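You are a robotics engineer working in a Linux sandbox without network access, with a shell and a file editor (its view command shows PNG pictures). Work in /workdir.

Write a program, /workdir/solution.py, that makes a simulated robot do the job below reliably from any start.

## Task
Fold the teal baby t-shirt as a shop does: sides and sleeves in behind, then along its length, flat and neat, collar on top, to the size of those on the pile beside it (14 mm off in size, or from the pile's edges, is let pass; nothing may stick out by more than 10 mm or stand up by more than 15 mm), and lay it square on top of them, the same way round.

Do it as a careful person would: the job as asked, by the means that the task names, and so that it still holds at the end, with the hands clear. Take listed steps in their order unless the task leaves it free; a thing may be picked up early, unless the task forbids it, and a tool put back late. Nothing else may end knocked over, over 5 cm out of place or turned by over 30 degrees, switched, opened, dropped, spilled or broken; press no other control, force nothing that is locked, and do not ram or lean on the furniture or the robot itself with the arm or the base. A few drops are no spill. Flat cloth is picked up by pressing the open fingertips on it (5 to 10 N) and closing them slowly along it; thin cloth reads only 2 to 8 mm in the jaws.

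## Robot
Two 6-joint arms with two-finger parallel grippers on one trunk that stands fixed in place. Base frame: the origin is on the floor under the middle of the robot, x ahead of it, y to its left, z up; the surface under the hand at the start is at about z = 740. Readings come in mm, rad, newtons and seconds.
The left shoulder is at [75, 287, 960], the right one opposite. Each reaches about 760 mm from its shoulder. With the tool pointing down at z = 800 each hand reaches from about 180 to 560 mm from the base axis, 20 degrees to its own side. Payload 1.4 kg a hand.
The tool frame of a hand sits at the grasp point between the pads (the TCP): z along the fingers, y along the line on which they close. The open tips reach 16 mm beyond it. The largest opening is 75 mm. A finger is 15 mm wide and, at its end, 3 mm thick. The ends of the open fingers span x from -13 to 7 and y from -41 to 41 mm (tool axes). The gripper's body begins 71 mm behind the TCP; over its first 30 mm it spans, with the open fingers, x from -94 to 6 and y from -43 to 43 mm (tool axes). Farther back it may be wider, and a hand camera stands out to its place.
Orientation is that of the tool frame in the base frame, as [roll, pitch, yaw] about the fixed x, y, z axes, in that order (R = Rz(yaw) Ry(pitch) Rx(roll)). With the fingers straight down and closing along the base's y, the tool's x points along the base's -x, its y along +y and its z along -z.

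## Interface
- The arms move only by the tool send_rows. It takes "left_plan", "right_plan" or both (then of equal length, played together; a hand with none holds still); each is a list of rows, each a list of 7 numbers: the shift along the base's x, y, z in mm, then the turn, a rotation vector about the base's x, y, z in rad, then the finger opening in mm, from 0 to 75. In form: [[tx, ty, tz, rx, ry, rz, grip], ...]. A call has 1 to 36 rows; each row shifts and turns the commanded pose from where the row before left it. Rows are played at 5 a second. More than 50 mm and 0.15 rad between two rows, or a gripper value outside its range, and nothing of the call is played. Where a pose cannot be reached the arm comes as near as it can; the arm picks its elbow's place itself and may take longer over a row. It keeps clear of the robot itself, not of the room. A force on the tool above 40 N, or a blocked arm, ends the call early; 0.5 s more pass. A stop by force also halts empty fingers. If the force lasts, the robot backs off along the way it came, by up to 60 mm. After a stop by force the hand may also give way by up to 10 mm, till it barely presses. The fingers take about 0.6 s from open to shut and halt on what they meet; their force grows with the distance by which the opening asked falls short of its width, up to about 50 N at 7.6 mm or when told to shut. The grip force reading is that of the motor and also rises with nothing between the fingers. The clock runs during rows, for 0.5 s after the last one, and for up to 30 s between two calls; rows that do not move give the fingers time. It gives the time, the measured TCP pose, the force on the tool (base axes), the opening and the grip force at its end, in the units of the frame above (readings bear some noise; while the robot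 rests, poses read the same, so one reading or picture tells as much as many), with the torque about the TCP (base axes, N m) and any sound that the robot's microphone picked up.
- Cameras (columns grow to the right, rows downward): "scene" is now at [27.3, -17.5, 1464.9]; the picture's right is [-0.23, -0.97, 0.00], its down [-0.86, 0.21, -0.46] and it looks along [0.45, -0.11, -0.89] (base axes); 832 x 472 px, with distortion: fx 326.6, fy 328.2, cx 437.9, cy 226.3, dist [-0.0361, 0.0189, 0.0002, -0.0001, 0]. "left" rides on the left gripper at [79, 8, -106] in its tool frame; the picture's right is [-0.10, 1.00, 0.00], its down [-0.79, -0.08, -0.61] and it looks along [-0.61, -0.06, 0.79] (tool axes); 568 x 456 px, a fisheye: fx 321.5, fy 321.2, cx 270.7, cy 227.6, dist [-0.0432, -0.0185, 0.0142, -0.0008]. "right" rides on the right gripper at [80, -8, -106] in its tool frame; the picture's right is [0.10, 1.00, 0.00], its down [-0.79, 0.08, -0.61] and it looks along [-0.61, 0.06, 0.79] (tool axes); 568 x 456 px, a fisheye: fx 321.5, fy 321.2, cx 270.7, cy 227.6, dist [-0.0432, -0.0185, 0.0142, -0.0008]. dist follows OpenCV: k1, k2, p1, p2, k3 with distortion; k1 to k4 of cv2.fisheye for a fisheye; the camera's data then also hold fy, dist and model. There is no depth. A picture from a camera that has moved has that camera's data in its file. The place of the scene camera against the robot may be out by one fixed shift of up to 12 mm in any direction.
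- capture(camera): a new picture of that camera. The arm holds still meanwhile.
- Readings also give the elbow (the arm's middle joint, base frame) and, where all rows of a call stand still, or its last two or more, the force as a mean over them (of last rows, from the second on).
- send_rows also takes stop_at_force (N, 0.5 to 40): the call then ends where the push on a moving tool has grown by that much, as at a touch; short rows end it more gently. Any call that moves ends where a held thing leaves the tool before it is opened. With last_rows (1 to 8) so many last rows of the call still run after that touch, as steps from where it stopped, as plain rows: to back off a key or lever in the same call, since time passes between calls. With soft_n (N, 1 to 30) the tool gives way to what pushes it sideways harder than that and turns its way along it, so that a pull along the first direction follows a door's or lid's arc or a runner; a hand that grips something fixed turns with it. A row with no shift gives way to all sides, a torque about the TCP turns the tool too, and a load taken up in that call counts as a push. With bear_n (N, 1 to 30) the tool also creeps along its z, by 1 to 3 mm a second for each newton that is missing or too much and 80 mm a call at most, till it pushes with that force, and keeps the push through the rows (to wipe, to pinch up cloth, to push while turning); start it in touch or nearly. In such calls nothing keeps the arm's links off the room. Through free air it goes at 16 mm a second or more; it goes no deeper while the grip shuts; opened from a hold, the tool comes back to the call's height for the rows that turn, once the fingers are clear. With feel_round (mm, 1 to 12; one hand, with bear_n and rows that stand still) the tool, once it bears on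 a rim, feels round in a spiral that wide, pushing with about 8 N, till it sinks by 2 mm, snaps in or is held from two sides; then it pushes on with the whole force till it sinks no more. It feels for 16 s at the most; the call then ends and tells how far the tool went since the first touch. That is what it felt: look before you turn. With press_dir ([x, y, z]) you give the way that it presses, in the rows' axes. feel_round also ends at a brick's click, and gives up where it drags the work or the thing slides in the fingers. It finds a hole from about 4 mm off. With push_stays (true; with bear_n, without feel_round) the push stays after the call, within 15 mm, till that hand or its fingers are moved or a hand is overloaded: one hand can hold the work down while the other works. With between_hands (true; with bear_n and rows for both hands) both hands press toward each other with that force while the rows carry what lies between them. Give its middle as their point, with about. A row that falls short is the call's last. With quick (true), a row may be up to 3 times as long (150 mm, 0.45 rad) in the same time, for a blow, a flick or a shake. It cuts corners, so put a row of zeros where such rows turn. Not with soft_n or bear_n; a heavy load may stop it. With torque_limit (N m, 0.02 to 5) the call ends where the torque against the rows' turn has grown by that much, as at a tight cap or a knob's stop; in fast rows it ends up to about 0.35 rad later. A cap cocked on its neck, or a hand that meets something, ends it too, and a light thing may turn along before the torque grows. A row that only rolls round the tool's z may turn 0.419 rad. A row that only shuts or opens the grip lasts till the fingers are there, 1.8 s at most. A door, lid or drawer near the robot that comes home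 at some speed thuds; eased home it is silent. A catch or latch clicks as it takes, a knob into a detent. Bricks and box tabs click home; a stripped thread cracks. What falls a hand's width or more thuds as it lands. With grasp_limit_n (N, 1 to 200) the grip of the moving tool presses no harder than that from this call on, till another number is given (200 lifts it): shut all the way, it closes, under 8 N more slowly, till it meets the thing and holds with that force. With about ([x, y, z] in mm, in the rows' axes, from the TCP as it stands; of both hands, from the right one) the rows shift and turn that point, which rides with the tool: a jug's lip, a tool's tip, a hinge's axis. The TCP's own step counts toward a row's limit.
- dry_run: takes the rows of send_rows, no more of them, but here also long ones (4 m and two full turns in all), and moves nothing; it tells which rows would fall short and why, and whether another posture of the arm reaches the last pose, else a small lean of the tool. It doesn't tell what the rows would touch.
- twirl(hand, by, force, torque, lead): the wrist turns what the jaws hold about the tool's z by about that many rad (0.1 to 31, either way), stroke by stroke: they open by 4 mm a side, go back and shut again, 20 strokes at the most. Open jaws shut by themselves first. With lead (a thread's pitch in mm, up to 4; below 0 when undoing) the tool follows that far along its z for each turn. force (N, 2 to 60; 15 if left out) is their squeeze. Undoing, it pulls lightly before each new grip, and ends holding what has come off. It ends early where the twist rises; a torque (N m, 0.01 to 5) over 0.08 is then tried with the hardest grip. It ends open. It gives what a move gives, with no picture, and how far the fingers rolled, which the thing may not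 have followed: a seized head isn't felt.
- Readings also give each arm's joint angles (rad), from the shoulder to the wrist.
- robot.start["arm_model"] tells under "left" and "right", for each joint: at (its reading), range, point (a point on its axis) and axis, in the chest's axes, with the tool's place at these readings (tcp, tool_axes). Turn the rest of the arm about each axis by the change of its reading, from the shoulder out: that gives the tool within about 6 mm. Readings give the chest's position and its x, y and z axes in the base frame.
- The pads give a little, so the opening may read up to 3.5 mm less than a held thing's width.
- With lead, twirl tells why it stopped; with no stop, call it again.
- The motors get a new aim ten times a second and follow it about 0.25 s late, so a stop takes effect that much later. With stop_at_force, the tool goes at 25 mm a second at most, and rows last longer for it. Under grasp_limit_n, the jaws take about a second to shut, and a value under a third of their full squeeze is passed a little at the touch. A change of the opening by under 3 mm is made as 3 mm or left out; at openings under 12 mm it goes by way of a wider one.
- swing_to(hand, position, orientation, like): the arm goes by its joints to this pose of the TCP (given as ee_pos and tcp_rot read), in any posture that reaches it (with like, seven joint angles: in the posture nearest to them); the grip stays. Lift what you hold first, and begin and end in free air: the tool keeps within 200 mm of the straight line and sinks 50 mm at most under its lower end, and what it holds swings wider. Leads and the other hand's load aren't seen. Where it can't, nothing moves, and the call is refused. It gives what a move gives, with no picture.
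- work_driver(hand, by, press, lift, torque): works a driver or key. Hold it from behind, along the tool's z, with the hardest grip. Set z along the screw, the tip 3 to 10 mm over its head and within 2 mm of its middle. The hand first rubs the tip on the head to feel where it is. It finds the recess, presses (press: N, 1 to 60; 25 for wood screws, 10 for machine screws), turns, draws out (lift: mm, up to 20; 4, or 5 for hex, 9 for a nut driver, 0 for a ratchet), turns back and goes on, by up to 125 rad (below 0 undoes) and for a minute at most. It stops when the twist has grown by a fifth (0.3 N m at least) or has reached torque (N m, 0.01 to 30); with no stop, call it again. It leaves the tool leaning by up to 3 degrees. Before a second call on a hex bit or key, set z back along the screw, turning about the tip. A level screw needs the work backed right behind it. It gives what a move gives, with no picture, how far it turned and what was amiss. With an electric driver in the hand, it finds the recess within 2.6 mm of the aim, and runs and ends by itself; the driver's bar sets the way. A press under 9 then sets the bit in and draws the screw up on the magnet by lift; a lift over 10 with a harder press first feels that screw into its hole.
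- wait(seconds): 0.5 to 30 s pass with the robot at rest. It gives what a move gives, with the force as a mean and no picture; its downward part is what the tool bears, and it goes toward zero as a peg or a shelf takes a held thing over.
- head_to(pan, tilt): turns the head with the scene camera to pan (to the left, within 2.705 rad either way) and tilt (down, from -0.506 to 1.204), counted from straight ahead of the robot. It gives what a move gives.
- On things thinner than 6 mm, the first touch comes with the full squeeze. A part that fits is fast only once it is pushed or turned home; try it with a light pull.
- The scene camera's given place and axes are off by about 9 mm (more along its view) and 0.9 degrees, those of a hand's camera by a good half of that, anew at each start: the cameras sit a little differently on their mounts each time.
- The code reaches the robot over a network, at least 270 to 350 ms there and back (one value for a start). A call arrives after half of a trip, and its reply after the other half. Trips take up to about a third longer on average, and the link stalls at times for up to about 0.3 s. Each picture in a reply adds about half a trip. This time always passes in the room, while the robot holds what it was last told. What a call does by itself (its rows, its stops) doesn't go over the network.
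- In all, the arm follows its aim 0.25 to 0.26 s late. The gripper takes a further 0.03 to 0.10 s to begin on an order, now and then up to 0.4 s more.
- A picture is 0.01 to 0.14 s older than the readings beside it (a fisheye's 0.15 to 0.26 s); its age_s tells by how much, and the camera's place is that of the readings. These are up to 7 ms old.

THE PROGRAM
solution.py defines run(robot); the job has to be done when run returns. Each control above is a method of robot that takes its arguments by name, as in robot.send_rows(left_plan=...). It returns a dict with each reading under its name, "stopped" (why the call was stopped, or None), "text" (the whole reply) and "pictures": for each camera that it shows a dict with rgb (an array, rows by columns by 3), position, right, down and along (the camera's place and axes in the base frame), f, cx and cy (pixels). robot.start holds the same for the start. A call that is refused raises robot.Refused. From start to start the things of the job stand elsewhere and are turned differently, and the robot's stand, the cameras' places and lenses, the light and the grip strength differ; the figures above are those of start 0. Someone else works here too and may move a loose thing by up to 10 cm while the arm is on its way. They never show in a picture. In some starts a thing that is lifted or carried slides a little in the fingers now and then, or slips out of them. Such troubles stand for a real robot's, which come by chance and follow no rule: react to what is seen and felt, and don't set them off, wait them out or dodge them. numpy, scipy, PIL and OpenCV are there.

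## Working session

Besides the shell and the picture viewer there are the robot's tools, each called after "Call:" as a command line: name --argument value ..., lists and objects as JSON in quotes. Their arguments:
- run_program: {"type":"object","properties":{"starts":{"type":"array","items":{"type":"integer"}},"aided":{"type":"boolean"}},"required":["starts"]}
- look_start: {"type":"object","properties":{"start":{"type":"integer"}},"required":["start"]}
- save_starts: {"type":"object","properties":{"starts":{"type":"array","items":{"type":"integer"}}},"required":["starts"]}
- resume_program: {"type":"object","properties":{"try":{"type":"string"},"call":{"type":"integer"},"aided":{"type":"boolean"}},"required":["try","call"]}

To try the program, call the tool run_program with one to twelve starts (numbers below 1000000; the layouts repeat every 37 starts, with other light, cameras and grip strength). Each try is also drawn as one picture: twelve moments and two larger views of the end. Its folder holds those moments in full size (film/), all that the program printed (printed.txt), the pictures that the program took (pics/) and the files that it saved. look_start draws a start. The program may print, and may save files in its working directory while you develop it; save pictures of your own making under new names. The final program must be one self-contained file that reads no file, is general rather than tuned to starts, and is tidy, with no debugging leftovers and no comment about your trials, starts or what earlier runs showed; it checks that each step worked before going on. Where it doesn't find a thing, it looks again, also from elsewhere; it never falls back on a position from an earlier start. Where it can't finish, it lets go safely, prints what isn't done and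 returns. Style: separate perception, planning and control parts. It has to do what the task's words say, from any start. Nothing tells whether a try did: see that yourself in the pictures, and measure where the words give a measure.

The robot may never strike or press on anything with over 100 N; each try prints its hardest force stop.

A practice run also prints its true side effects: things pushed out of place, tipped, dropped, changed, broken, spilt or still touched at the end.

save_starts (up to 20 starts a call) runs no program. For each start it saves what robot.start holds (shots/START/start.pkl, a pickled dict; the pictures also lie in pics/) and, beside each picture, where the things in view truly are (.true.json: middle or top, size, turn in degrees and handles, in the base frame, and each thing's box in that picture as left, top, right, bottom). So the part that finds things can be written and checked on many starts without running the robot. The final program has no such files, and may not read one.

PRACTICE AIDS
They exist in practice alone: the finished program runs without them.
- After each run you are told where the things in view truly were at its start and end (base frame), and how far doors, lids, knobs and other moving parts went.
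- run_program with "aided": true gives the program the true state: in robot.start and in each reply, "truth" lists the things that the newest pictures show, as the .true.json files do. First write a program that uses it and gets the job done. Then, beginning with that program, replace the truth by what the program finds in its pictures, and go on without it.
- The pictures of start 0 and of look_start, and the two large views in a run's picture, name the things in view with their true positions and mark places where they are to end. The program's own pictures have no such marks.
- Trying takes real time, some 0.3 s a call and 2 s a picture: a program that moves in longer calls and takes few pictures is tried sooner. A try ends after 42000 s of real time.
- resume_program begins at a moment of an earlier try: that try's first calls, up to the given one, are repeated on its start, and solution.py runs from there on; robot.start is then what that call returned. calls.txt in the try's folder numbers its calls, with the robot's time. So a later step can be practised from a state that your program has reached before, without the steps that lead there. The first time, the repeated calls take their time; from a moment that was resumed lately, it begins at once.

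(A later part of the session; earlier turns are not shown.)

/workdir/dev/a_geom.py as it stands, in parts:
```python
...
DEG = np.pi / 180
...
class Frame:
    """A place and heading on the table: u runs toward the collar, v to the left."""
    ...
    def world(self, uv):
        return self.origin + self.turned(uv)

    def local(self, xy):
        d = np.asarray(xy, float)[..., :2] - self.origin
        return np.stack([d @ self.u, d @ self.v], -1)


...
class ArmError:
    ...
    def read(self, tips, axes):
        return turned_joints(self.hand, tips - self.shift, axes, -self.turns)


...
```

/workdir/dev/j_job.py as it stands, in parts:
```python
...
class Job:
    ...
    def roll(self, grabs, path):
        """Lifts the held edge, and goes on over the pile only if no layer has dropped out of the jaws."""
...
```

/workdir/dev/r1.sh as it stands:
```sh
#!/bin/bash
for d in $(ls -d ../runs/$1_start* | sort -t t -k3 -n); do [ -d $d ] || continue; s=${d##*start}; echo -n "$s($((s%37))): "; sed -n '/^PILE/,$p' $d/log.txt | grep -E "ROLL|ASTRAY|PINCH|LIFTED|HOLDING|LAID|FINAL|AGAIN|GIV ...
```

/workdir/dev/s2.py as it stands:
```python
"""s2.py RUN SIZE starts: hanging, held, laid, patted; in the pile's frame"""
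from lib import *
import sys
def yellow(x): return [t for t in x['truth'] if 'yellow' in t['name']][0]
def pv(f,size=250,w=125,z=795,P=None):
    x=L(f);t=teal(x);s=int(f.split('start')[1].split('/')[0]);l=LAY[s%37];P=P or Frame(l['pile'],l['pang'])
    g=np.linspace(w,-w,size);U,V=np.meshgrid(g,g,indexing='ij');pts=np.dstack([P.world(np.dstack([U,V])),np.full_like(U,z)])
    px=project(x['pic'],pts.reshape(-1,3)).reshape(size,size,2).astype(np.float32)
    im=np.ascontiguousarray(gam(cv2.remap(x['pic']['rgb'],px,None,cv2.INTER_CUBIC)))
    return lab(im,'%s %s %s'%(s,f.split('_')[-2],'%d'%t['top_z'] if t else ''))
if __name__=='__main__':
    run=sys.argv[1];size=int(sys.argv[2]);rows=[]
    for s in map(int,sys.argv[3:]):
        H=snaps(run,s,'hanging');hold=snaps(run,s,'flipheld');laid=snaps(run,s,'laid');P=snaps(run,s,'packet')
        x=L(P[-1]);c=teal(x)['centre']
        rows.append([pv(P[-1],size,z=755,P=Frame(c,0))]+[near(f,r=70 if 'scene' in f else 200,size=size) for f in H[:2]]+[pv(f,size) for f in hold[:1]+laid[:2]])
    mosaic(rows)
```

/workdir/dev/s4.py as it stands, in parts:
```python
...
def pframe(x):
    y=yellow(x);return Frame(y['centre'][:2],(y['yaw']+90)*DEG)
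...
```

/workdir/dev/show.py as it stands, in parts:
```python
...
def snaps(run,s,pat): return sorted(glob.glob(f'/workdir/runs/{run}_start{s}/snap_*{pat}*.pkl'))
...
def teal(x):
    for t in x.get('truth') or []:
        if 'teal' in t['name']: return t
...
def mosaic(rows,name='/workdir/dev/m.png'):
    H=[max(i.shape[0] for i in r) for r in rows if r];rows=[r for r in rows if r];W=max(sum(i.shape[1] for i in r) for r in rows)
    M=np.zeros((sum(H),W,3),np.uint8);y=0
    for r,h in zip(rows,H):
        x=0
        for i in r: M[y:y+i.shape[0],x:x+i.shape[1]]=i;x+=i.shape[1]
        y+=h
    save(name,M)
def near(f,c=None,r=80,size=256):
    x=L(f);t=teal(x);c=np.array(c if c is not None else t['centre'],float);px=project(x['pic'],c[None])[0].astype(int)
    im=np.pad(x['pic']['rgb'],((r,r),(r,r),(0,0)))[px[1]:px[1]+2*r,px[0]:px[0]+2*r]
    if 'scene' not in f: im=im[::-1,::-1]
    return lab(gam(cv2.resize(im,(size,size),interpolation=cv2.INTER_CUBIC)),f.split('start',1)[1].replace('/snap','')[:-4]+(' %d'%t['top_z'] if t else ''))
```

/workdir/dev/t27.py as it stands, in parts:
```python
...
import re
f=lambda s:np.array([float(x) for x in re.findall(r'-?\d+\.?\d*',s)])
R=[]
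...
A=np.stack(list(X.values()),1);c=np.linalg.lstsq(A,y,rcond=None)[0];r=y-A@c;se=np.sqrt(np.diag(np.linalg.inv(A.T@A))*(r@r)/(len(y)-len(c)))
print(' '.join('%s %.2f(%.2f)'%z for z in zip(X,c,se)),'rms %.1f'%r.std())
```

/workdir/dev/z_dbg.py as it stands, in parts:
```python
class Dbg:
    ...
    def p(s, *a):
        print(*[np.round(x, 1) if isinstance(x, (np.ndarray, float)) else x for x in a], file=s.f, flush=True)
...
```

```bash
cd /workdir/dev; export OMP_NUM_THREADS=1; cat t19.py; python3 t19.py 035 036; cat s5.py; python3 s5.py 036 245 117 128 146 133 111 127
```

```text
from s4 import *
import re
def tipat(log,key):
    i=log.rindex(key) if key!='HOLDING' else log.index(key)
    return np.array(re.findall(r'\|l tip \[([^\]]*)\]',log[:i])[-1].split(),float)
for run in sys.argv[1:]:
  for d in sorted(glob.glob(f'/workdir/runs/{run}_start*')):
    if not os.path.isdir(d): continue
    s=int(d.split('start')[1]);log=open(d+'/log.txt').read()
    P=pframe(L(snaps(run,s,'pile')[0]));t0=teal(L(snaps(run,s,'hover')[-1]));t1=teal(L(snaps(run,s,'shut')[-1]));t2=teal(L(snaps(run,s,'flipheld')[0]))
    v=lambda p:P.local(np.array(p)[...,:2])[...,1]
    a=v(tipat(log,'PINCH left'));b=v(tipat(log,'HOLDING'))
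    le=lambda t:np.sort(v(t['corners']))[2:].mean()
    print(run,'%3d'%s,'c0-tip %3.0f  push c %3.0f left edge %3.0f neck %3.0f | c1-tip %3.0f edge-tip %3.0f neck-tip %3.0f| end tip-c %3.0f tip-edge %3.0f'%(v(t0['centre'])-a,v(t1['centre'])-v(t0['centre']),le(t1)-le(t0),v(t1['neck'])-v(t0['neck']),v(t1['centre'])-a,le(t1)-a,v(t1['neck'])-a,b-v(t2['centre']),b-np.sort(v(t2['corners']))[:2].mean()),re.findall(r'^ROLL.*\[(.*)\]',log,re.M)[-1],re.findall(r'^PINCH left \d (\S+)',log,re.M)[-1])
035 109 c0-tip  41  push c  10 left edge   8 neck   8 | c1-tip  50 edge-tip 120 neck-tip  47| end tip-c  57 tip-edge 131  -2. -11. -35. 7.1
035  43 c0-tip  48  push c   4 left edge   2 neck   9 | c1-tip  52 edge-tip 126 neck-tip  55| end tip-c  63 tip-edge 139   0.  45. -58. 6.5
035  49 c0-tip  39  push c  10 left edge   7 neck   8 | c1-tip  49 edge-tip 119 neck-tip  47| end tip-c  49 tip-edge 124  -1.  15. -59. 7.1
035  52 c0-tip  45  push c   6 left edge   4 neck  12 | c1-tip  51 edge-tip 122 neck-tip  55| end tip-c  60 tip-edge 131   0.  45. -58. 5.9
035  54 c0-tip  36  push c  11 left edge   9 neck  13 | c1-tip  47 edge-tip 118 neck-tip  51| end tip-c  46 tip-edge 122   5.  19. -42. 7.2
035  55 c0-tip  39  push c   9 left edge   7 neck   7 | c1-tip  47 edge-tip 124 neck-tip  45| end tip-c  56 tip-edge 134   1.  12. -40. 7.0
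035  59 c0-tip  46  push c  12 left edge  11 neck  12 | c1-tip  58 edge-tip 133 neck-tip  65| end tip-c  61 tip-edge 137   0.   5. -41. 6.4
035  60 c0-tip  41  push c   6 left edge   4 neck   9 | c1-tip  47 edge-tip 118 neck-tip  54| end tip-c  64 tip-edge 138   4.  20. -43. 6.8
035  75 c0-tip  38  push c  10 left edge   8 neck  13 | c1-tip  48 edge-tip 119 neck-tip  46| end tip-c  52 tip-edge 123  -5.  -5. -19. 6.3
035  83 c0-tip  43  push c   2 left edge  -1 neck   5 | c1-tip  44 edge-tip 113 neck-tip  52| end tip-c  61 tip-edge 133   0.  48. -58. 7.0
035  85 c0-tip  35  push c  10 left edge   7 neck   3 | c1-tip  45 edge-tip 116 neck-tip  42| end tip-c  53 tip-edge 129  -3.  -9. -32. 7.2
035  90 c0-tip  44  push c   6 left edge   5 neck  13 | c1-tip  50 edge-tip 120 neck-tip  55| end tip-c  65 tip-edge 137  -2.  38. -27. 7.3
036 111 c0-tip  39  push c   6 left edge   6 neck  15 | c1-tip  45 edge-tip 116 neck-tip  50| end tip-c  55 tip-edge 129   0.  21. -58. 6.7
036 117 c0-tip  34  push c   5 left edge   3 neck  10 | c1-tip  39 edge-tip 105 neck-tip  40| end tip-c  48 tip-edge 119   0.  46. -58. 7.5
036 118 c0-tip  37  push c   6 left edge   4 neck  11 | c1-tip  43 edge-tip 110 neck-tip  49| end tip-c  55 tip-edge 129   1.  27. -55. 7.8
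036 124 c0-tip  40  push c   9 left edge   7 neck  13 | c1-tip  49 edge-tip 115 neck-tip  47| end tip-c  57 tip-edge 127   0.  21. -58. 7.0
036 125 c0-tip  40  push c   7 left edge   5 neck  16 | c1-tip  47 edge-tip 116 neck-tip  50| end tip-c  58 tip-edge 130   0.  41. -58. 6.7
036 127 c0-tip  38  push c   6 left edge   5 neck  18 | c1-tip  45 edge-tip 114 neck-tip  51| end tip-c  60 tip-edge 133   5.  49. -50. 6.5
036 128 c0-tip  32  push c   9 left edge   5 neck  12 | c1-tip  41 edge-tip 109 neck-tip  44| end tip-c  42 tip-edge 112   7.  15. -46. 7.2
036 133 c0-tip  35  push c  13 left edge  11 neck  14 | c1-tip  48 edge-tip 118 neck-tip  50| end tip-c  53 tip-edge 129   1.   4. -39. 7.7
036 134 c0-tip  36  push c   8 left edge   6 neck  11 | c1-tip  44 edge-tip 108 neck-tip  42| end tip-c  54 tip-edge 126   1.  30. -51. 7.5
036 135 c0-tip  40  push c   5 left edge  14 neck   7 | c1-tip  45 edge-tip 122 neck-tip  40| end tip-c  59 tip-edge 137   0.  28. -56. 6.5
036 140 c0-tip  27  push c   8 left edge   7 neck  14 | c1-tip  35 edge-tip 105 neck-tip  43| end tip-c  50 tip-edge 128   0.  23. -57. 6.0
036 146 c0-tip  32  push c  10 left edge   7 neck   3 | c1-tip  42 edge-tip 107 neck-tip  37| end tip-c  46 tip-edge 114  -4.  -7. -38. 6.9
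"""s5.py RUN SIZE starts: beside, first held, last held, laid, patted"""
from s4 import *
run=sys.argv[1];size=int(sys.argv[2]);rows=[]
for s in map(int,sys.argv[3:]):
    hold=[f for f in snaps(run,s,'flipheld') if 'scene' in f];laid=snaps(run,s,'laid');sl=snaps(run,s,'slid')
    x=L(sl[-1]);c=teal(x)['centre'];P=pframe(x)
    rows.append([pv(sl[-1],size,120,755,Frame(c,P.angle))]+[ov(f,size) for f in [hold[0],hold[-1],laid[0],laid[-1]]])
    for f in (hold[0],laid[-1]): print(s,nums(f))
mosaic(rows)
117 c [-2. 10.] neck [87.  8.] corners [[-78, -56], [89, -63], [76, 81], [-65, 75]] top 830
117 c [-4. 11.] neck [89.  3.] corners [[-79, -58], [86, -67], [74, 80], [-76, 79]] top 812
128 c [-9. 14.] neck [82. -0.] corners [[-93, -43], [77, -70], [77, 73], [-60, 81]] top 839
128 c [-11.  16.] neck [83.  0.] corners [[-90, -47], [74, -70], [75, 76], [-82, 89]] top 812
146 c [2. 5.] neck [95.  5.] corners [[95, -64], [104, 42], [-45, 76], [-76, -60]] top 838
146 c [-3.  9.] neck [91. 10.] corners [[92, -60], [66, 93], [-80, 73], [-77, -64]] top 815
133 c [2. 2.] neck [ 89. -14.] corners [[74, -90], [70, 89], [-57, 68], [-78, -58]] top 839
133 c [-5.  8.] neck [83.  2.] corners [[73, -85], [59, 97], [-83, 78], [-80, -62]] top 812
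111 c [-1.  1.] neck [ 83. -14.] corners [[71, -90], [68, 84], [-51, 74], [-81, -56]] top 836
111 c [-9.  5.] neck [79.  1.] corners [[69, -84], [59, 90], [-80, 76], [-82, -61]] top 810
127 c [-6. -4.] neck [ 76. -13.] corners [[71, -90], [66, 70], [-62, 69], [-85, -65]] top 829
127 c [-8. -2.] neck [80. -7.] corners [[67, -91], [66, 76], [-78, 74], [-83, -67]] top 810
```

View /workdir/dev/m.png

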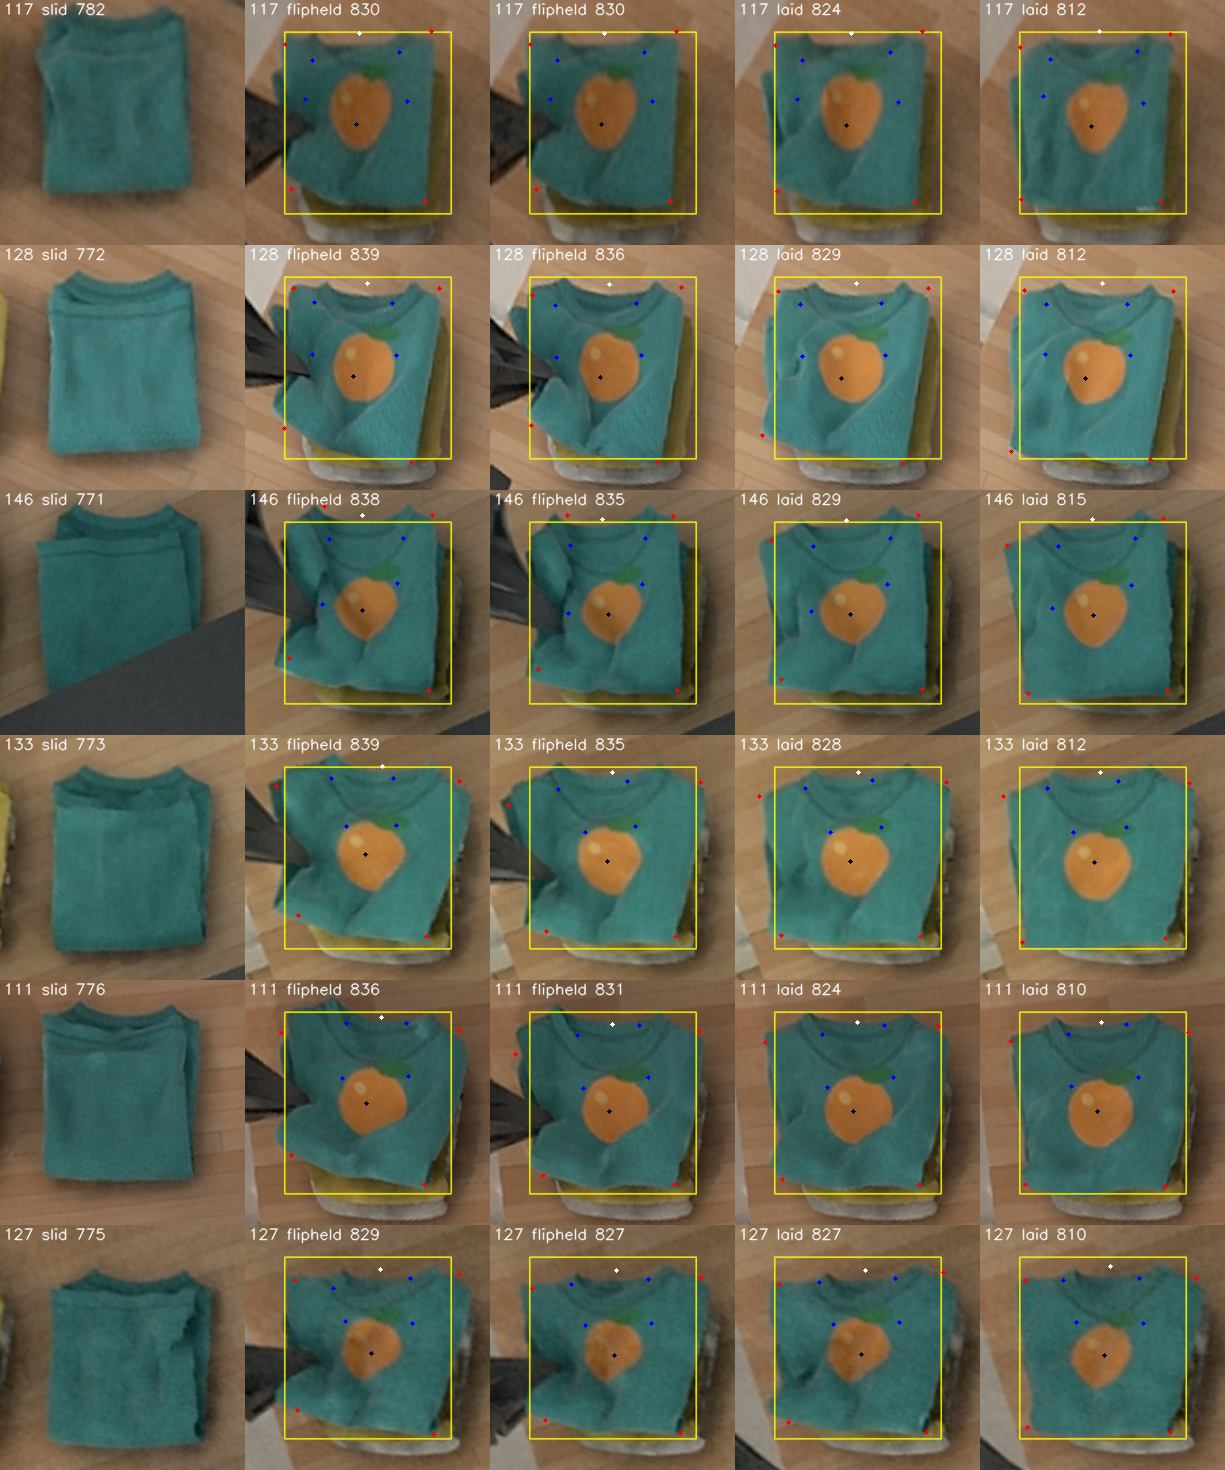

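```bash
cd /workdir/dev; export OMP_NUM_THREADS=1; cat > t28.py <<'E'
"""can the landing be told from what the program knows after the scoop"""
from s4 import *
import re
f=lambda s:np.array([float(x) for x in re.findall(r'-?\d+\.?\d*',s)])
R=[]
for run in sys.argv[1:]:
  for d in sorted(glob.glob(f'/workdir/runs/{run}_start*')):
    if not os.path.isdir(d): continue
    s=int(d.split('start')[1]);log=open(d+'/log.txt').read()
    if 'HOLDING' not in log: continue
    P=pframe(L(snaps(run,s,'pile')[-1]));p=f(re.findall(r'^PILE.*',log,re.M)[-1]);Q=Frame(p[:2],p[2]*DEG)
    a=f(re.findall(r'^ASTRAY.*',log,re.M)[-1]);roll=f(re.findall(r'^ROLL.*',log,re.M)[-1]);W=roll[-1]
    def tip(i): return f(re.findall(r'\|l tip .*',log[:i])[-1])[:6]
    t1=tip(log.rindex('PINCH left'));t2=tip(log.index('HOLDING'));H=f(re.findall(r'^HOLDING.*',log,re.M)[0])
    x=(-190+a[1])-Q.local(t1[:2])[1];lag=Q.local(t1[:2])[1]-Q.local(t1[:2]-t1[3:5])[1]
    t=teal(L([g for g in snaps(run,s,'flipheld') if 'scene' in g][0]));c=P.local(np.array(t['corners'])[:,:2]);e=Q.local(t2[:2])[1]
    op=float(re.findall(r'^PINCH left \d (\S+)',log,re.M)[-1]);li=f(re.findall(r'^LIFTED.*',log,re.M)[-1])[1]
    R.append((int(run),s,x,W,lag,op,li,roll[2],roll[-2],e,e-P.local(t['centre'][:2])[1],e-np.sort(c[:,1])[:2].mean(),e-H[1]))
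    print('%d %3d x %5.1f W %5.1f lag %4.1f op %.1f %.1f lean %3.0f tilt %3.0f end %4.1f | tip-c %4.1f tip-edge %5.1f tip-H %4.1f'%R[-1])
R=np.array(R);N=dict(x=2,W=3,lag=4,op=5,li=6,lean=7,tilt=8)
for col,name in((10,'centre'),(11,'edge')):
  y=R[:,col];print(name,'mean %.1f sd %.1f'%(y.mean(),y.std()))
  for keys in(['x'],['W'],['x','W'],['x','lag'],['x','op'],['x','lean'],['x','tilt'],['x','lean','tilt'],['W','lag','lean']):
    A=np.column_stack([1+0*y]+[R[:,N[k]]-R[:,N[k]].mean() for k in keys]);c=np.linalg.lstsq(A,y,rcond=None)[0];r=y-A@c;se=np.sqrt(np.diag(np.linalg.inv(A.T@A))*(r@r)/(len(y)-len(c)))
    print('  ',' '.join('%s %.2f(%.2f)'%z for z in zip(keys,c[1:],se[1:])),'rms %.1f'%np.sqrt(r@r/(len(y)-len(c))))
print(dict(zip(N,R[:,2:9].mean(0).round(1))))
E
python3 t28.py 035 036
```

```text
35 109 x  37.4 W 155.3 lag  4.4 op 7.1 6.5 lean -15 tilt -35 end 52.4 | tip-c 57.4 tip-edge 131.1 tip-H 55.2
35  43 x  49.1 W 160.5 lag -4.4 op 6.5 6.2 lean  33 tilt -58 end 52.8 | tip-c 59.8 tip-edge 135.3 tip-H 58.8
35  49 x  37.8 W 157.5 lag  4.4 op 7.1 6.9 lean   9 tilt -59 end 53.0 | tip-c 49.3 tip-edge 124.2 tip-H 54.1
35  52 x  44.1 W 156.2 lag -3.3 op 5.9 5.6 lean  34 tilt -58 end 52.9 | tip-c 61.5 tip-edge 132.6 tip-H 59.7
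35  54 x  41.3 W 160.6 lag  2.5 op 7.2 6.9 lean  15 tilt -42 end 53.5 | tip-c 42.3 tip-edge 117.7 tip-H 47.4
35  55 x  37.3 W 156.4 lag  5.3 op 7.0 6.6 lean   6 tilt -40 end 52.0 | tip-c 55.7 tip-edge 133.3 tip-H 58.6
35  59 x  41.3 W 162.8 lag  4.0 op 6.4 5.5 lean   2 tilt -41 end 53.5 | tip-c 64.9 tip-edge 140.4 tip-H 61.2
35  60 x  38.9 W 158.8 lag  2.7 op 6.8 6.4 lean  15 tilt -43 end 52.1 | tip-c 63.6 tip-edge 137.4 tip-H 65.6
35  75 x  37.5 W 150.5 lag  2.5 op 6.3 6.2 lean -11 tilt -19 end 53.6 | tip-c 53.6 tip-edge 124.7 tip-H 56.1
35  83 x  42.5 W 154.8 lag -1.6 op 7.0 6.8 lean  35 tilt -58 end 51.9 | tip-c 62.2 tip-edge 134.0 tip-H 59.1
35  85 x  33.2 W 151.6 lag  5.1 op 7.2 7.0 lean -14 tilt -32 end 52.1 | tip-c 52.4 tip-edge 128.4 tip-H 55.9
35  90 x  46.0 W 171.1 lag  1.9 op 7.3 6.7 lean  26 tilt -27 end 50.8 | tip-c 63.8 tip-edge 135.5 tip-H 63.5
36 111 x  36.5 W 151.1 lag  2.1 op 6.7 6.3 lean  14 tilt -58 end 55.9 | tip-c 55.1 tip-edge 129.1 tip-H 60.5
36 117 x  38.9 W 144.7 lag -1.7 op 7.5 7.0 lean  34 tilt -58 end 54.7 | tip-c 44.2 tip-edge 114.3 tip-H 45.4
36 118 x  37.9 W 159.0 lag  4.0 op 7.8 7.0 lean  20 tilt -55 end 54.7 | tip-c 53.8 tip-edge 128.1 tip-H 52.0
36 124 x  40.5 W 158.2 lag  3.4 op 7.0 6.4 lean  14 tilt -58 end 54.3 | tip-c 55.1 tip-edge 124.6 tip-H 53.1
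36 125 x  39.4 W 151.6 lag -1.6 op 6.7 6.3 lean  30 tilt -58 end 55.4 | tip-c 58.0 tip-edge 129.5 tip-H 55.3
36 127 x  39.7 W 154.2 lag  1.6 op 6.5 6.5 lean  39 tilt -50 end 54.8 | tip-c 59.0 tip-edge 132.4 tip-H 59.6
36 128 x  35.8 W 148.7 lag  3.6 op 7.2 6.7 lean  14 tilt -46 end 53.8 | tip-c 39.9 tip-edge 110.3 tip-H 45.7
36 133 x  31.9 W 150.4 lag  5.6 op 7.7 7.0 lean  -0 tilt -39 end 55.5 | tip-c 53.5 tip-edge 129.5 tip-H 60.7
36 134 x  35.1 W 149.4 lag  2.0 op 7.5 7.0 lean  21 tilt -51 end 53.8 | tip-c 52.4 tip-edge 124.3 tip-H 53.3
36 135 x  39.3 W 166.9 lag  1.5 op 6.5 4.8 lean  20 tilt -56 end 55.2 | tip-c 53.4 tip-edge 131.4 tip-H 55.3
36 140 x  28.3 W 142.4 lag  0.0 op 6.0 5.7 lean  16 tilt -57 end 50.7 | tip-c 49.9 tip-edge 128.0 tip-H 58.6
36 146 x  31.9 W 152.1 lag  7.4 op 6.9 6.6 lean -15 tilt -38 end 53.6 | tip-c 48.4 tip-edge 115.6 tip-H 47.5
centre mean 54.5 sd 6.5
   x 0.72(0.27) rms 5.9
   W 0.49(0.19) rms 6.0
   x 0.45(0.36) W 0.28(0.25) rms 5.9
   x 0.76(0.33) lag 0.10(0.52) rms 6.1
   x 0.66(0.26) op -3.63(2.44) rms 5.8
   x 0.80(0.33) lean -0.04(0.09) rms 6.0
   x 0.75(0.28) tilt 0.07(0.11) rms 6.0
   x 0.74(0.36) lean 0.01(0.13) tilt 0.08(0.16) rms 6.1
   W 0.53(0.19) lag -0.94(0.69) lean -0.07(0.12) rms 5.9
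edge mean 128.0 sd 7.3
   x 0.64(0.32) rms 7.0
   W 0.57(0.21) rms 6.6
   x 0.16(0.42) W 0.49(0.29) rms 6.8
   x 0.68(0.40) lag 0.09(0.62) rms 7.2
   x 0.57(0.31) op -4.44(2.90) rms 6.8
   x 0.72(0.39) lean -0.04(0.11) rms 7.2
   x 0.67(0.33) tilt 0.06(0.13) rms 7.2
   x 0.69(0.43) lean -0.01(0.16) tilt 0.05(0.19) rms 7.4
   W 0.62(0.22) lag -0.99(0.77) lean -0.10(0.14) rms 6.6
{'x': np.float64(38.4), 'W': np.float64(155.2), 'lag': np.float64(2.1), 'op': np.float64(6.9), 'li': np.float64(6.4), 'lean': np.float64(14.2), 'tilt': np.float64(-47.3)}
```

```bash
cd /workdir/dev; export OMP_NUM_THREADS=1; cat t17.py; python3 t17.py 034 035 036; ./r1.sh 035 | sed -E 's/.*\(([0-9]+)\):.*LIFTED/(\1) LIFTED/' | cut -c1-330; ./r1.sh 035 | cut -d: -f1 | tr '\n' ' '
```

```text
from s4 import *
import re
for run in sys.argv[1:]:
  out=[]
  for d in sorted(glob.glob(f'/workdir/runs/{run}_start*')):
    if not os.path.isdir(d): continue
    s=int(d.split('start')[1]);la=[f for f in snaps(run,s,'laid') if 'scene' in f];h=[f for f in snaps(run,s,'flipheld') if 'scene' in f]
    if not la: continue
    try:
        P=pframe(L(snaps(run,s,'pile')[0]));out.append('%d: '%s+'/'.join('%.0f'%np.linalg.norm(P.local(pframe(L(f)).origin)) for f in h[:1]+la[:1]+la[-1:]))
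    except Exception as e: out.append('%d ?'%s)
  print(run,'; '.join(out))
034 2: 0/1/1; 27: 1/0/0; 30: 0/1/2; 38: 1/1/1; 41: 6/6/7; 42: 1/1/1; 46: 11/25/25; 47: 0/0/0; 48: 1/1/1; 53: 9/10/10; 63: 0/0/0; 72: 0/0/0
035 109: 0/0/0; 43: 0/1/0; 49: 0/0/0; 52: 0/0/0; 54: 0/0/0; 55: 1/1/1; 59: 7/7/7; 60: 11/19/19; 75: 0/0/0; 83: 1/2/2; 85: 0/0/0; 90: 11/11/11
036 111: 0/0/0; 117: 0/1/1; 118: 0/0/0; 124: 0/0/0; 125: 0/0/0; 127: 0/1/1; 128: 0/0/0; 133: 0/0/0; 134: 0/1/1; 135: 0/0/0; 140: 0/0/0; 146: 0/0/0
(6) LIFTED 6.5 6.2;H [-8.6 -6] -3.8 [-14.9 54] 6.2;H [-7.4 -1.6] -3.8 [-9.8 60] 6.2;H [-5.2 0.7] -4.9 [-6.1 61.4] 6.2;LAID [1.2 10.8] -7.2 [176.2 195.5];LAID [-0.6 8.2] -6.0 [179.2 192.5];FINAL [-97.2 -94.3] [90 100.5] off 29.5;GIVE UP it lies on the pile, but is 29 mm off the pile's size or edges;

(12) LIFTED 7.1 6.9;H [1.4 -1.1] -6.7 [-14.9 54] 6.9;H [-0.8 -0.2] -5.0 [-23.4 55] 6.9;H [-2.7 1.6] -3.1 [-27.6 56] 6.9;LAID [1.5 7.7] -2.5 [173.1 174.2];LAID [-2.2 7] -1.0 [174.1 175.1];FINAL [-90.2 -81.7] [84 93.6] off 12.1;

(15) LIFTED 5.9 5.6;H [-2.3 -6.8] -5.5 [-14.9 54] 5.6;H [-3.2 -1] -3.4 [-18.6 59.9] 5.6;LAID [0.3 -2] -3.5 [170.6 171.9];LAID [-2 -3] -1.4 [174.2 173.5];FINAL [-90.4 -91.3] [84.1 82.5] off 10.5;

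(17) LIFTED 7.2 6.9;H [7.1 6.1] -2.0 [-14.9 54] 6.8;H [4.2 7.8] 0.4 [-24.6 55] 6.8;LAID [8.7 14.6] -0.5 [180.7 159.7];LAID [3.6 13.1] 1.9 [175.4 159.4];FINAL [-84.7 -65.5] [92.9 94.6] off 16.0;GIVE UP it lies on the pile, but is 16 mm off the pile's size or edges;

(18) LIFTED 7.0 6.6;H [-1.3 -6.6] -1.6 [-14.9 54] 6.6;H [-1.3 -1.4] -1.7 [-15.3 60.8] 6.6;LAID [3.4 -1.2] -2.1 [174.1 181.2];LAID [-1.6 -6.3] 2.9 [176.6 181.3];FINAL [-87.2 -94.4] [89.4 87.5] off 18.3;GIVE UP it lies on the pile, but is 18 mm off the pile's size or edges;

(22) LIFTED 6.4 5.5;H [8.1 -7.7] -1.4 [-14.9 54] 5.5;H [3.5 2] 2.1 [-25.4 61.9] 5.5;LAID [8.4 3.1] 0.2 [177.6 178.5];LAID [3.7 0.9] 2.0 [174.6 180];FINAL [-84.5 -88] [92.9 91.2] off 17.0;GIVE UP it lies on the pile, but is 17 mm off the pile's size or edges;

(23) LIFTED 6.8 6.4;H [-2.8 -13.5] -8.8 [-14.9 54] 6.4;H [-5.4 1.8] -3.1 [-23.1 65.9] 6.4;H [-5.3 3.7] -2.9 [-20.9 66.9] 6.4;LAID [-6.2 1.8] 2.1 [172.4 185.8];LAID [-8.2 1.7] 2.1 [176 187.1];FINAL [-94.4 -90.4] [82 97.8] off 24.1;GIVE UP it lies on the pile, but is 24 mm off the pile's size or edges;

(1) LIFTED 6.3 6.2;H [1.1 -2.5] -5.5 [-14.9 54] 6.2;H [-0.8 -0.8] -2.9 [-22 55] 6.2;LAID [4.7 2.7] -2.9 [177 173.3];LAID [1.2 1.5] -1.3 [178.5 172.4];FINAL [-89.4 -86.1] [89.3 86.8] off 9.4;

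(9) LIFTED 7.0 6.8;H [-0.7 -7.2] -7.3 [-14.9 54] 6.8;H [-1.7 -1] -4.4 [-22.6 59.4] 6.8;H [-1.8 1] -3.9 [-25.7 60.4] 6.8;LAID [-1.4 -2.7] -0.8 [176.6 164.3];LAID [-5.2 -1.8] -2.0 [176.6 165];FINAL [-95.5 -86.2] [81.3 80.2] off 7.7;

(11) LIFTED 7.2 7.0;H [7.2 -3.8] -4.7 [-14.9 54] 6.9;H [2.1 1.3] -0.1 [-27.9 55.9] 6.8;LAID [6.1 6.3] 1.1 [176.7 175.9];LAID [1.1 0.7] 5.5 [176.7 170.5];FINAL [-91.1 -79.6] [94.3 90.5] off 9.0;

(16) LIFTED 7.3 6.7;H [-2.1 -12.7] -8.0 [-14.9 54] 6.7;H [-4.3 0] -3.6 [-22.6 65.3] 6.7;H [-3.6 2.1] -4.2 [-22.3 66.3] 6.7;LAID [-5.7 1] 2.4 [170.3 188.1];LAID [-9.1 -0.6] 2.8 [176.2 187.5];FINAL [-94.8 -92.1] [81.9 96.4] off 24.5;GIVE UP it lies on the pile, but is 24 mm off the pile's size or edges;

(35) LIFTED 7.1 6.5;H [8.4 -2.8] 2.0 [-14.9 54] 6.5;H [7 0.8] 3.5 [-22 57.9] 6.5;H [5 2.7] 5.3 [-25.8 58.9] 6.5;LAID [6.3 2] 8.2 [175.6 177.3];LAID [5.2 0.2] 7.8 [175.4 171];FINAL [-88.2 -81.9] [99.1 92.4] off 10.9;

43(6)  49(12)  52(15)  54(17)  55(18)  59(22)  60(23)  75(1)  83(9)  85(11)  90(16)  109(35)  
```

```bash
cd /workdir/dev; export OMP_NUM_THREADS=1; cat t20.py; echo ------; cat t21.py; ls ../runs/034_start2 ../runs/033_start1 ../runs/035_start49| grep -E "snap_(3[5-9]|4|5)|start"| tr '\n' ' '; ls ../runs/036_start111/film
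```

```text
from s4 import *
import re
def tipat(log,i): return np.array(re.findall(r'\|l tip \[([^\]]*)\]',log[:i])[-1].split(),float)
R=[]
for run in ('033','034','035'):
  for d in sorted(glob.glob(f'/workdir/runs/{run}_start*')):
    if not os.path.isdir(d): continue
    s=int(d.split('start')[1]);log=open(d+'/log.txt').read()
    if 'HOLDING' not in log or (run=='033' and s in (2,30,5,8,9)): continue
    P=pframe(L(snaps(run,s,'pile')[0]));t0=teal(L(snaps(run,s,'hover')[-1]));t2=teal(L([f for f in snaps(run,s,'flipheld') if 'scene' in f][0]))
    g=re.findall(r'^PILE \[([^\]]*)\] (\S+)',log,re.M)[-1];Q=Frame(np.array(g[0].split(),float),float(g[1])*DEG)
    A=np.array(re.findall(r'^ASTRAY \[([^\]]*)\]',log,re.M)[-1].split(),float);mid=A[1]-163-(27 if run=='035' else 25)
    a=Q.local(tipat(log,log.rindex('PINCH left')))[1];b=Q.local(tipat(log,log.index('HOLDING')))[1]
    need=b-P.local(t2['centre'][:2])[1]
    ang=[np.array(x.split(),float) for x in re.findall(r'\[([^\]]*)\]',re.findall(r'^ROLL.*',log,re.M)[-1])]
    size=np.array(re.findall(r'^PACKET \[[^\]]*\] \S+ \[([^\]]*)\]',log,re.M)[0].split(),float)
    c0=P.local(t0['centre'][:2])[1]
    R.append((int(run),s,need,mid-a,mid-c0,ang[0][1],ang[0][2],ang[-1][2],size[1],P.local(Q.origin)[1],float(re.findall(r'^PINCH left \d (\S+)',log,re.M)[-1])))
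R=np.array(R);print(R.round().astype(int)[:,:10].tolist())
y=R[:,2];F={'1':1+0*y,'mid-tip':R[:,3],'miderr':R[:,4],'lean':R[:,5],'tilt0':R[:,6],'tilt1':R[:,7],'W':R[:,8],'op':R[:,10]}
for keys in (['1'],['1','mid-tip'],['1','mid-tip','lean'],['1','mid-tip','lean','tilt1'],['1','mid-tip','lean','miderr'],list(F)):
    A=np.stack([F[k] for k in keys],1);c=np.linalg.lstsq(A,y,rcond=None)[0];r=y-A@c;se=np.sqrt(np.diag(np.linalg.inv(A.T@A))*(r@r)/(len(y)-len(c)))
    print(' '.join('%s %.2f(%.2f)'%z for z in zip(keys,c,se)),'rms %.1f'%r.std())
------
from s4 import *
import re
def tipat(log,i): return np.array(re.findall(r'\|l tip \[([^\]]*)\]',log[:i])[-1].split(),float)
def is_orange(rgb): return (rgb[...,0]>1.35*rgb[...,1])&(warmth(rgb)>0.42)
run='034';R=[];ims=[]
for d in sorted(glob.glob(f'/workdir/runs/{run}_start*')):
    if not os.path.isdir(d): continue
    s=int(d.split('start')[1]);log=open(d+'/log.txt').read()
    P=pframe(L(snaps(run,s,'pile')[0]));t2=teal(L(snaps(run,s,'flipheld')[0]));sh,_=camshift(run,s);Q=Frame(P.origin+sh,P.angle)
    g=re.findall(r'^PILE \[([^\]]*)\] (\S+)',log,re.M)[-1];E=Frame(np.array(g[0].split(),float),float(g[1])*DEG)
    b=E.local(tipat(log,log.index('HOLDING')))[1];need=b-P.local(t2['centre'][:2])[1];row=[s,need]
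    idx=[m.start() for m in re.finditer('TRUE roll',log)]
    for k in (1,2):
        tip=tipat(log,idx[k]);tip=np.append(E.local(tip),tip[2]-780);x=L(snaps(run,s,'roll')[k]);v=View(x['pic']);t=teal(x)
        c=np.append(P.local(t['centre'][:2]),t['centre'][2]-780)
        # plane from the tip to the pile's edge
        dirn=unit(np.array([0,-81.5 if k==2 else -100,0 if k==2 else -20])-tip*[0,1,1]);n=np.array([0,dirn[2],-dirn[1]]);n*=np.sign(-n[1])
        U,S=np.meshgrid(np.arange(110,-110,-1.),np.arange(-30,190,1.),indexing='ij')
        pts=tip*[0,1,1]+U[...,None]*[1,0,0]+S[...,None]*dirn+6*n
        rgb=cv2.remap(v.rgb,v.pixels(np.dstack([Q.world(pts[...,:2]),pts[...,2]+780])).astype(np.float32),None,cv2.INTER_LINEAR)
        m=is_teal(rgb);hull=np.zeros(m.shape,np.uint8);cs=cv2.findContours(m.astype(np.uint8),cv2.RETR_EXTERNAL,cv2.CHAIN_APPROX_NONE)[0];cv2.drawContours(hull,[max(cs,key=cv2.contourArea)],-1,1,-1)
        o=(hull>0)&(warmth(rgb)>0.15)
        edge=np.median([S[0][np.nonzero(r)[0][-1]] for r in hull[60:150] if r.any()])
        row+=[np.linalg.norm((c-tip)[1:]),S[o].mean() if o.any() else np.nan,edge,o.sum()]
        if k==2: ims.append(lab(gam(rgb.clip(0,255)),str(s)))
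    R.append(row)
R=np.array(R);print(R.round().astype(int))
for j,n in ((2,'true2'),(3,'print2'),(4,'edge2'),(6,'true3'),(7,'print3'),(8,'edge3')):
    ok=~np.isnan(R[:,j]);c=np.polyfit(R[ok,j],R[ok,1],1);print(n,c.round(2),'rms %.1f'%(R[ok,1]-np.polyval(c,R[ok,j])).std())
mosaic([ims[:6],ims[6:]])
../runs/033_start1: snap_01_start_scene.pkl snap_02_start_scene.pkl snap_17_start_scene.pkl snap_35_packet_scene.pkl snap_36_pile_scene.pkl snap_37_packet_scene.pkl snap_38_slid_scene.pkl snap_39_hover_scene.pkl snap_40_shut_left.pkl snap_41_flipheld_scene.pkl snap_42_flipheld_scene.pkl snap_43_flipheld_scene.pkl snap_44_laid_scene.pkl snap_45_laid_scene.pkl snap_46_side_right.pkl ../runs/034_start2: snap_01_start_scene.pkl snap_02_start_scene.pkl snap_17_start_scene.pkl snap_35_packet_scene.pkl snap_36_slid_scene.pkl snap_37_hover_scene.pkl snap_38_shut_left.pkl snap_39_roll_scene.pkl snap_40_roll_scene.pkl snap_41_roll_scene.pkl snap_42_flipheld_scene.pkl snap_43_flipheld_scene.pkl snap_44_flipheld_scene.pkl snap_45_laid_scene.pkl snap_46_laid_scene.pkl snap_47_side_right.pkl ../runs/035_start49: snap_01_start_scene.pkl snap_02_start_scene.pkl snap_17_start_scene.pkl snap_35_packet_scene.pkl snap_36_slid_scene.pkl snap_37_hover_scene.pkl snap_38_shut_left.pkl snap_39_flipheld_scene.pkl snap_40_flipheld_scene.pkl snap_41_flipheld_scene.pkl snap_42_laid_scene.pkl snap_43_laid_scene.pkl snap_44_pat_scene.pkl snap_45_pat_scene.pkl snap_46_pat_scene.pkl snap_47_pat_scene.pkl snap_48_pat_scene.pkl snap_49_pat_scene.pkl snap_50_top_left.pkl snap_51_top_left.pkl 00_0s.png
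01_36s.png
02_63s.png
03_85s.png
04_99s.png
05_125s.png
06_147s.png
07_182s.png
08_198s.png
09_234s.png
10_255s.png
11_285s.png
```

```bash
cd /workdir/dev; export OMP_NUM_THREADS=1; python3 t21.py; python3 t20.py | tail -6; cat > s16.py <<'E'
from s4 import *
rows=[]
for s in (2,27,46,53,48,72):
    fs=snaps('034',s,'_roll')+snaps('034',s,'flipheld')[:1];P=pframe(L(snaps('034',s,'pile')[0]));c=np.append(P.world([0,-40]),800)
    rows.append([near(f,c,60,240) for f in fs])
    print(s,[(P.local(teal(L(f))['centre'][:2])[1].round(),teal(L(f))['centre'][2]-780,np.sort(P.local(np.array(teal(L(f))['corners'])[:,:2])[:,1])[:2].round().tolist()) for f in fs])
mosaic(rows)
E
python3 s16.py | sed 's/np.float64//g'; grep -B1 "TRUE roll" ../runs/034_start2/log.txt | cut -c1-120
```

```text
[[                   2                   57                   47 -9223372036854775808                  189                    0                   58                   73                  133
                  3869]
 [                  27                   51                   45 -9223372036854775808                   56                    0                   55                   64                  133
                  3280]
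 [                  30                   61                   57                   79                  129                 3072                   62                   66                  141
                  2804]
 [                  38                   46                   47                   64                  115                 3643                   52                   58                  127
                  3161]
 [                  41                   62                   52 -9223372036854775808                  188                    0                   62                   68                  146
                  3288]
 [                  42                   51                   49 -9223372036854775808                  104                    0                   55                   59                  130
                  2280]
 [                  46                   59                   52 -9223372036854775808                  188                    0                   63                   74                  136
                  3509]
 [                  47                   45                   48 -9223372036854775808                  151                    0                   52                   59                  124
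                  3389]
 [                  48                   53                   49 -9223372036854775808                  110                    0                   57                   64                  136
                  3083]
 [                  53                   57                   50                   69                  120                 3934                   58                   59                  132
                  3194]
 [                  63                   44                   50 -9223372036854775808                   57                    0                   53                   65                  140
                  2694]
 [                  72                   53                   46 -9223372036854775808                   72                    0                   55                   65                  132
                  3266]]
true2 [1.  2.4] rms 4.8
print2 [  0.9 -10. ] rms 2.7
edge2 [ 0.1 44.2] rms 4.8
true3 [  1.5 -32.8] rms 2.1
print3 [0.7 7.2] rms 4.6
edge3 [  0.6 -25. ] rms 4.7
1 55.88(1.19) rms 6.4
1 24.02(9.12) mid-tip 0.78(0.22) rms 5.3
1 20.98(12.15) mid-tip 0.87(0.31) lean -0.03(0.07) rms 5.3
1 29.72(15.31) mid-tip 0.77(0.33) lean 0.03(0.10) tilt1 0.11(0.12) rms 5.2
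1 22.52(12.41) mid-tip 0.83(0.32) lean -0.01(0.08) miderr -0.42(0.56) rms 5.2
1 49.59(49.73) mid-tip 0.46(0.50) miderr -0.32(0.61) lean 0.08(0.11) tilt0 0.09(0.42) tilt1 0.11(0.12) W 0.14(0.34) op -4.65(2.75) rms 4.8
2 [((-158.0), -12.0, [-216.0, -188.0]), ((-107.0), 8.0, [-132.0, -131.0]), ((-56.0), 33.0, [-97.0, -96.0]), ((-19.0), 13.0, [-108.0, -73.0])]
27 [((-159.0), -10.0, [-217.0, -200.0]), ((-96.0), 18.0, [-128.0, -109.0]), ((-49.0), 42.0, [-102.0, -79.0]), ((-11.0), 13.0, [-89.0, -79.0])]
46 [((-168.0), -16.0, [-223.0, -216.0]), ((-108.0), 8.0, [-138.0, -133.0]), ((-43.0), 33.0, [-98.0, -98.0]), ((-14.0), 11.0, [-91.0, -78.0])]
53 [((-168.0), -10.0, [-220.0, -213.0]), ((-96.0), 16.0, [-125.0, -122.0]), ((-44.0), 41.0, [-100.0, -90.0]), ((-12.0), 15.0, [-90.0, -77.0])]
48 [((-162.0), -10.0, [-224.0, -198.0]), ((-96.0), 18.0, [-131.0, -107.0]), ((-45.0), 43.0, [-102.0, -66.0]), ((-7.0), 14.0, [-89.0, -69.0])]
72 [((-171.0), -11.0, [-238.0, -207.0]), ((-104.0), 18.0, [-140.0, -104.0]), ((-54.0), 42.0, [-106.0, -88.0]), ((-12.0), 14.0, [-93.0, -65.0])]
LIFTED 7.2 6.7
   TRUE roll [[443, 144, 768], 829, [531, 172, 747]] pile [388, 292, 22]
 t224.0 w3582 n6 |l tip [420 207 831] err [-0.5 0.7 -7.4] r[-0 1 0] F [ 4 -1 -3] op 6.7 
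   TRUE roll [[423, 191, 788], 866, [504, 219, 766]] pile [388, 292, 22]
 t226.3 w3681 n5 |l tip [390 272 856] err [-3.1 1.8 -7.5] r[-0 1 1] F [ 4 1 -3] op 6.7 
   TRUE roll [[401, 237, 813], 890, [476, 266, 793]] pile [388, 292, 22]/workdir/dev/t21.py:27: RuntimeWarning: invalid value encountered in cast
  R=np.array(R);print(R.round().astype(int))
```

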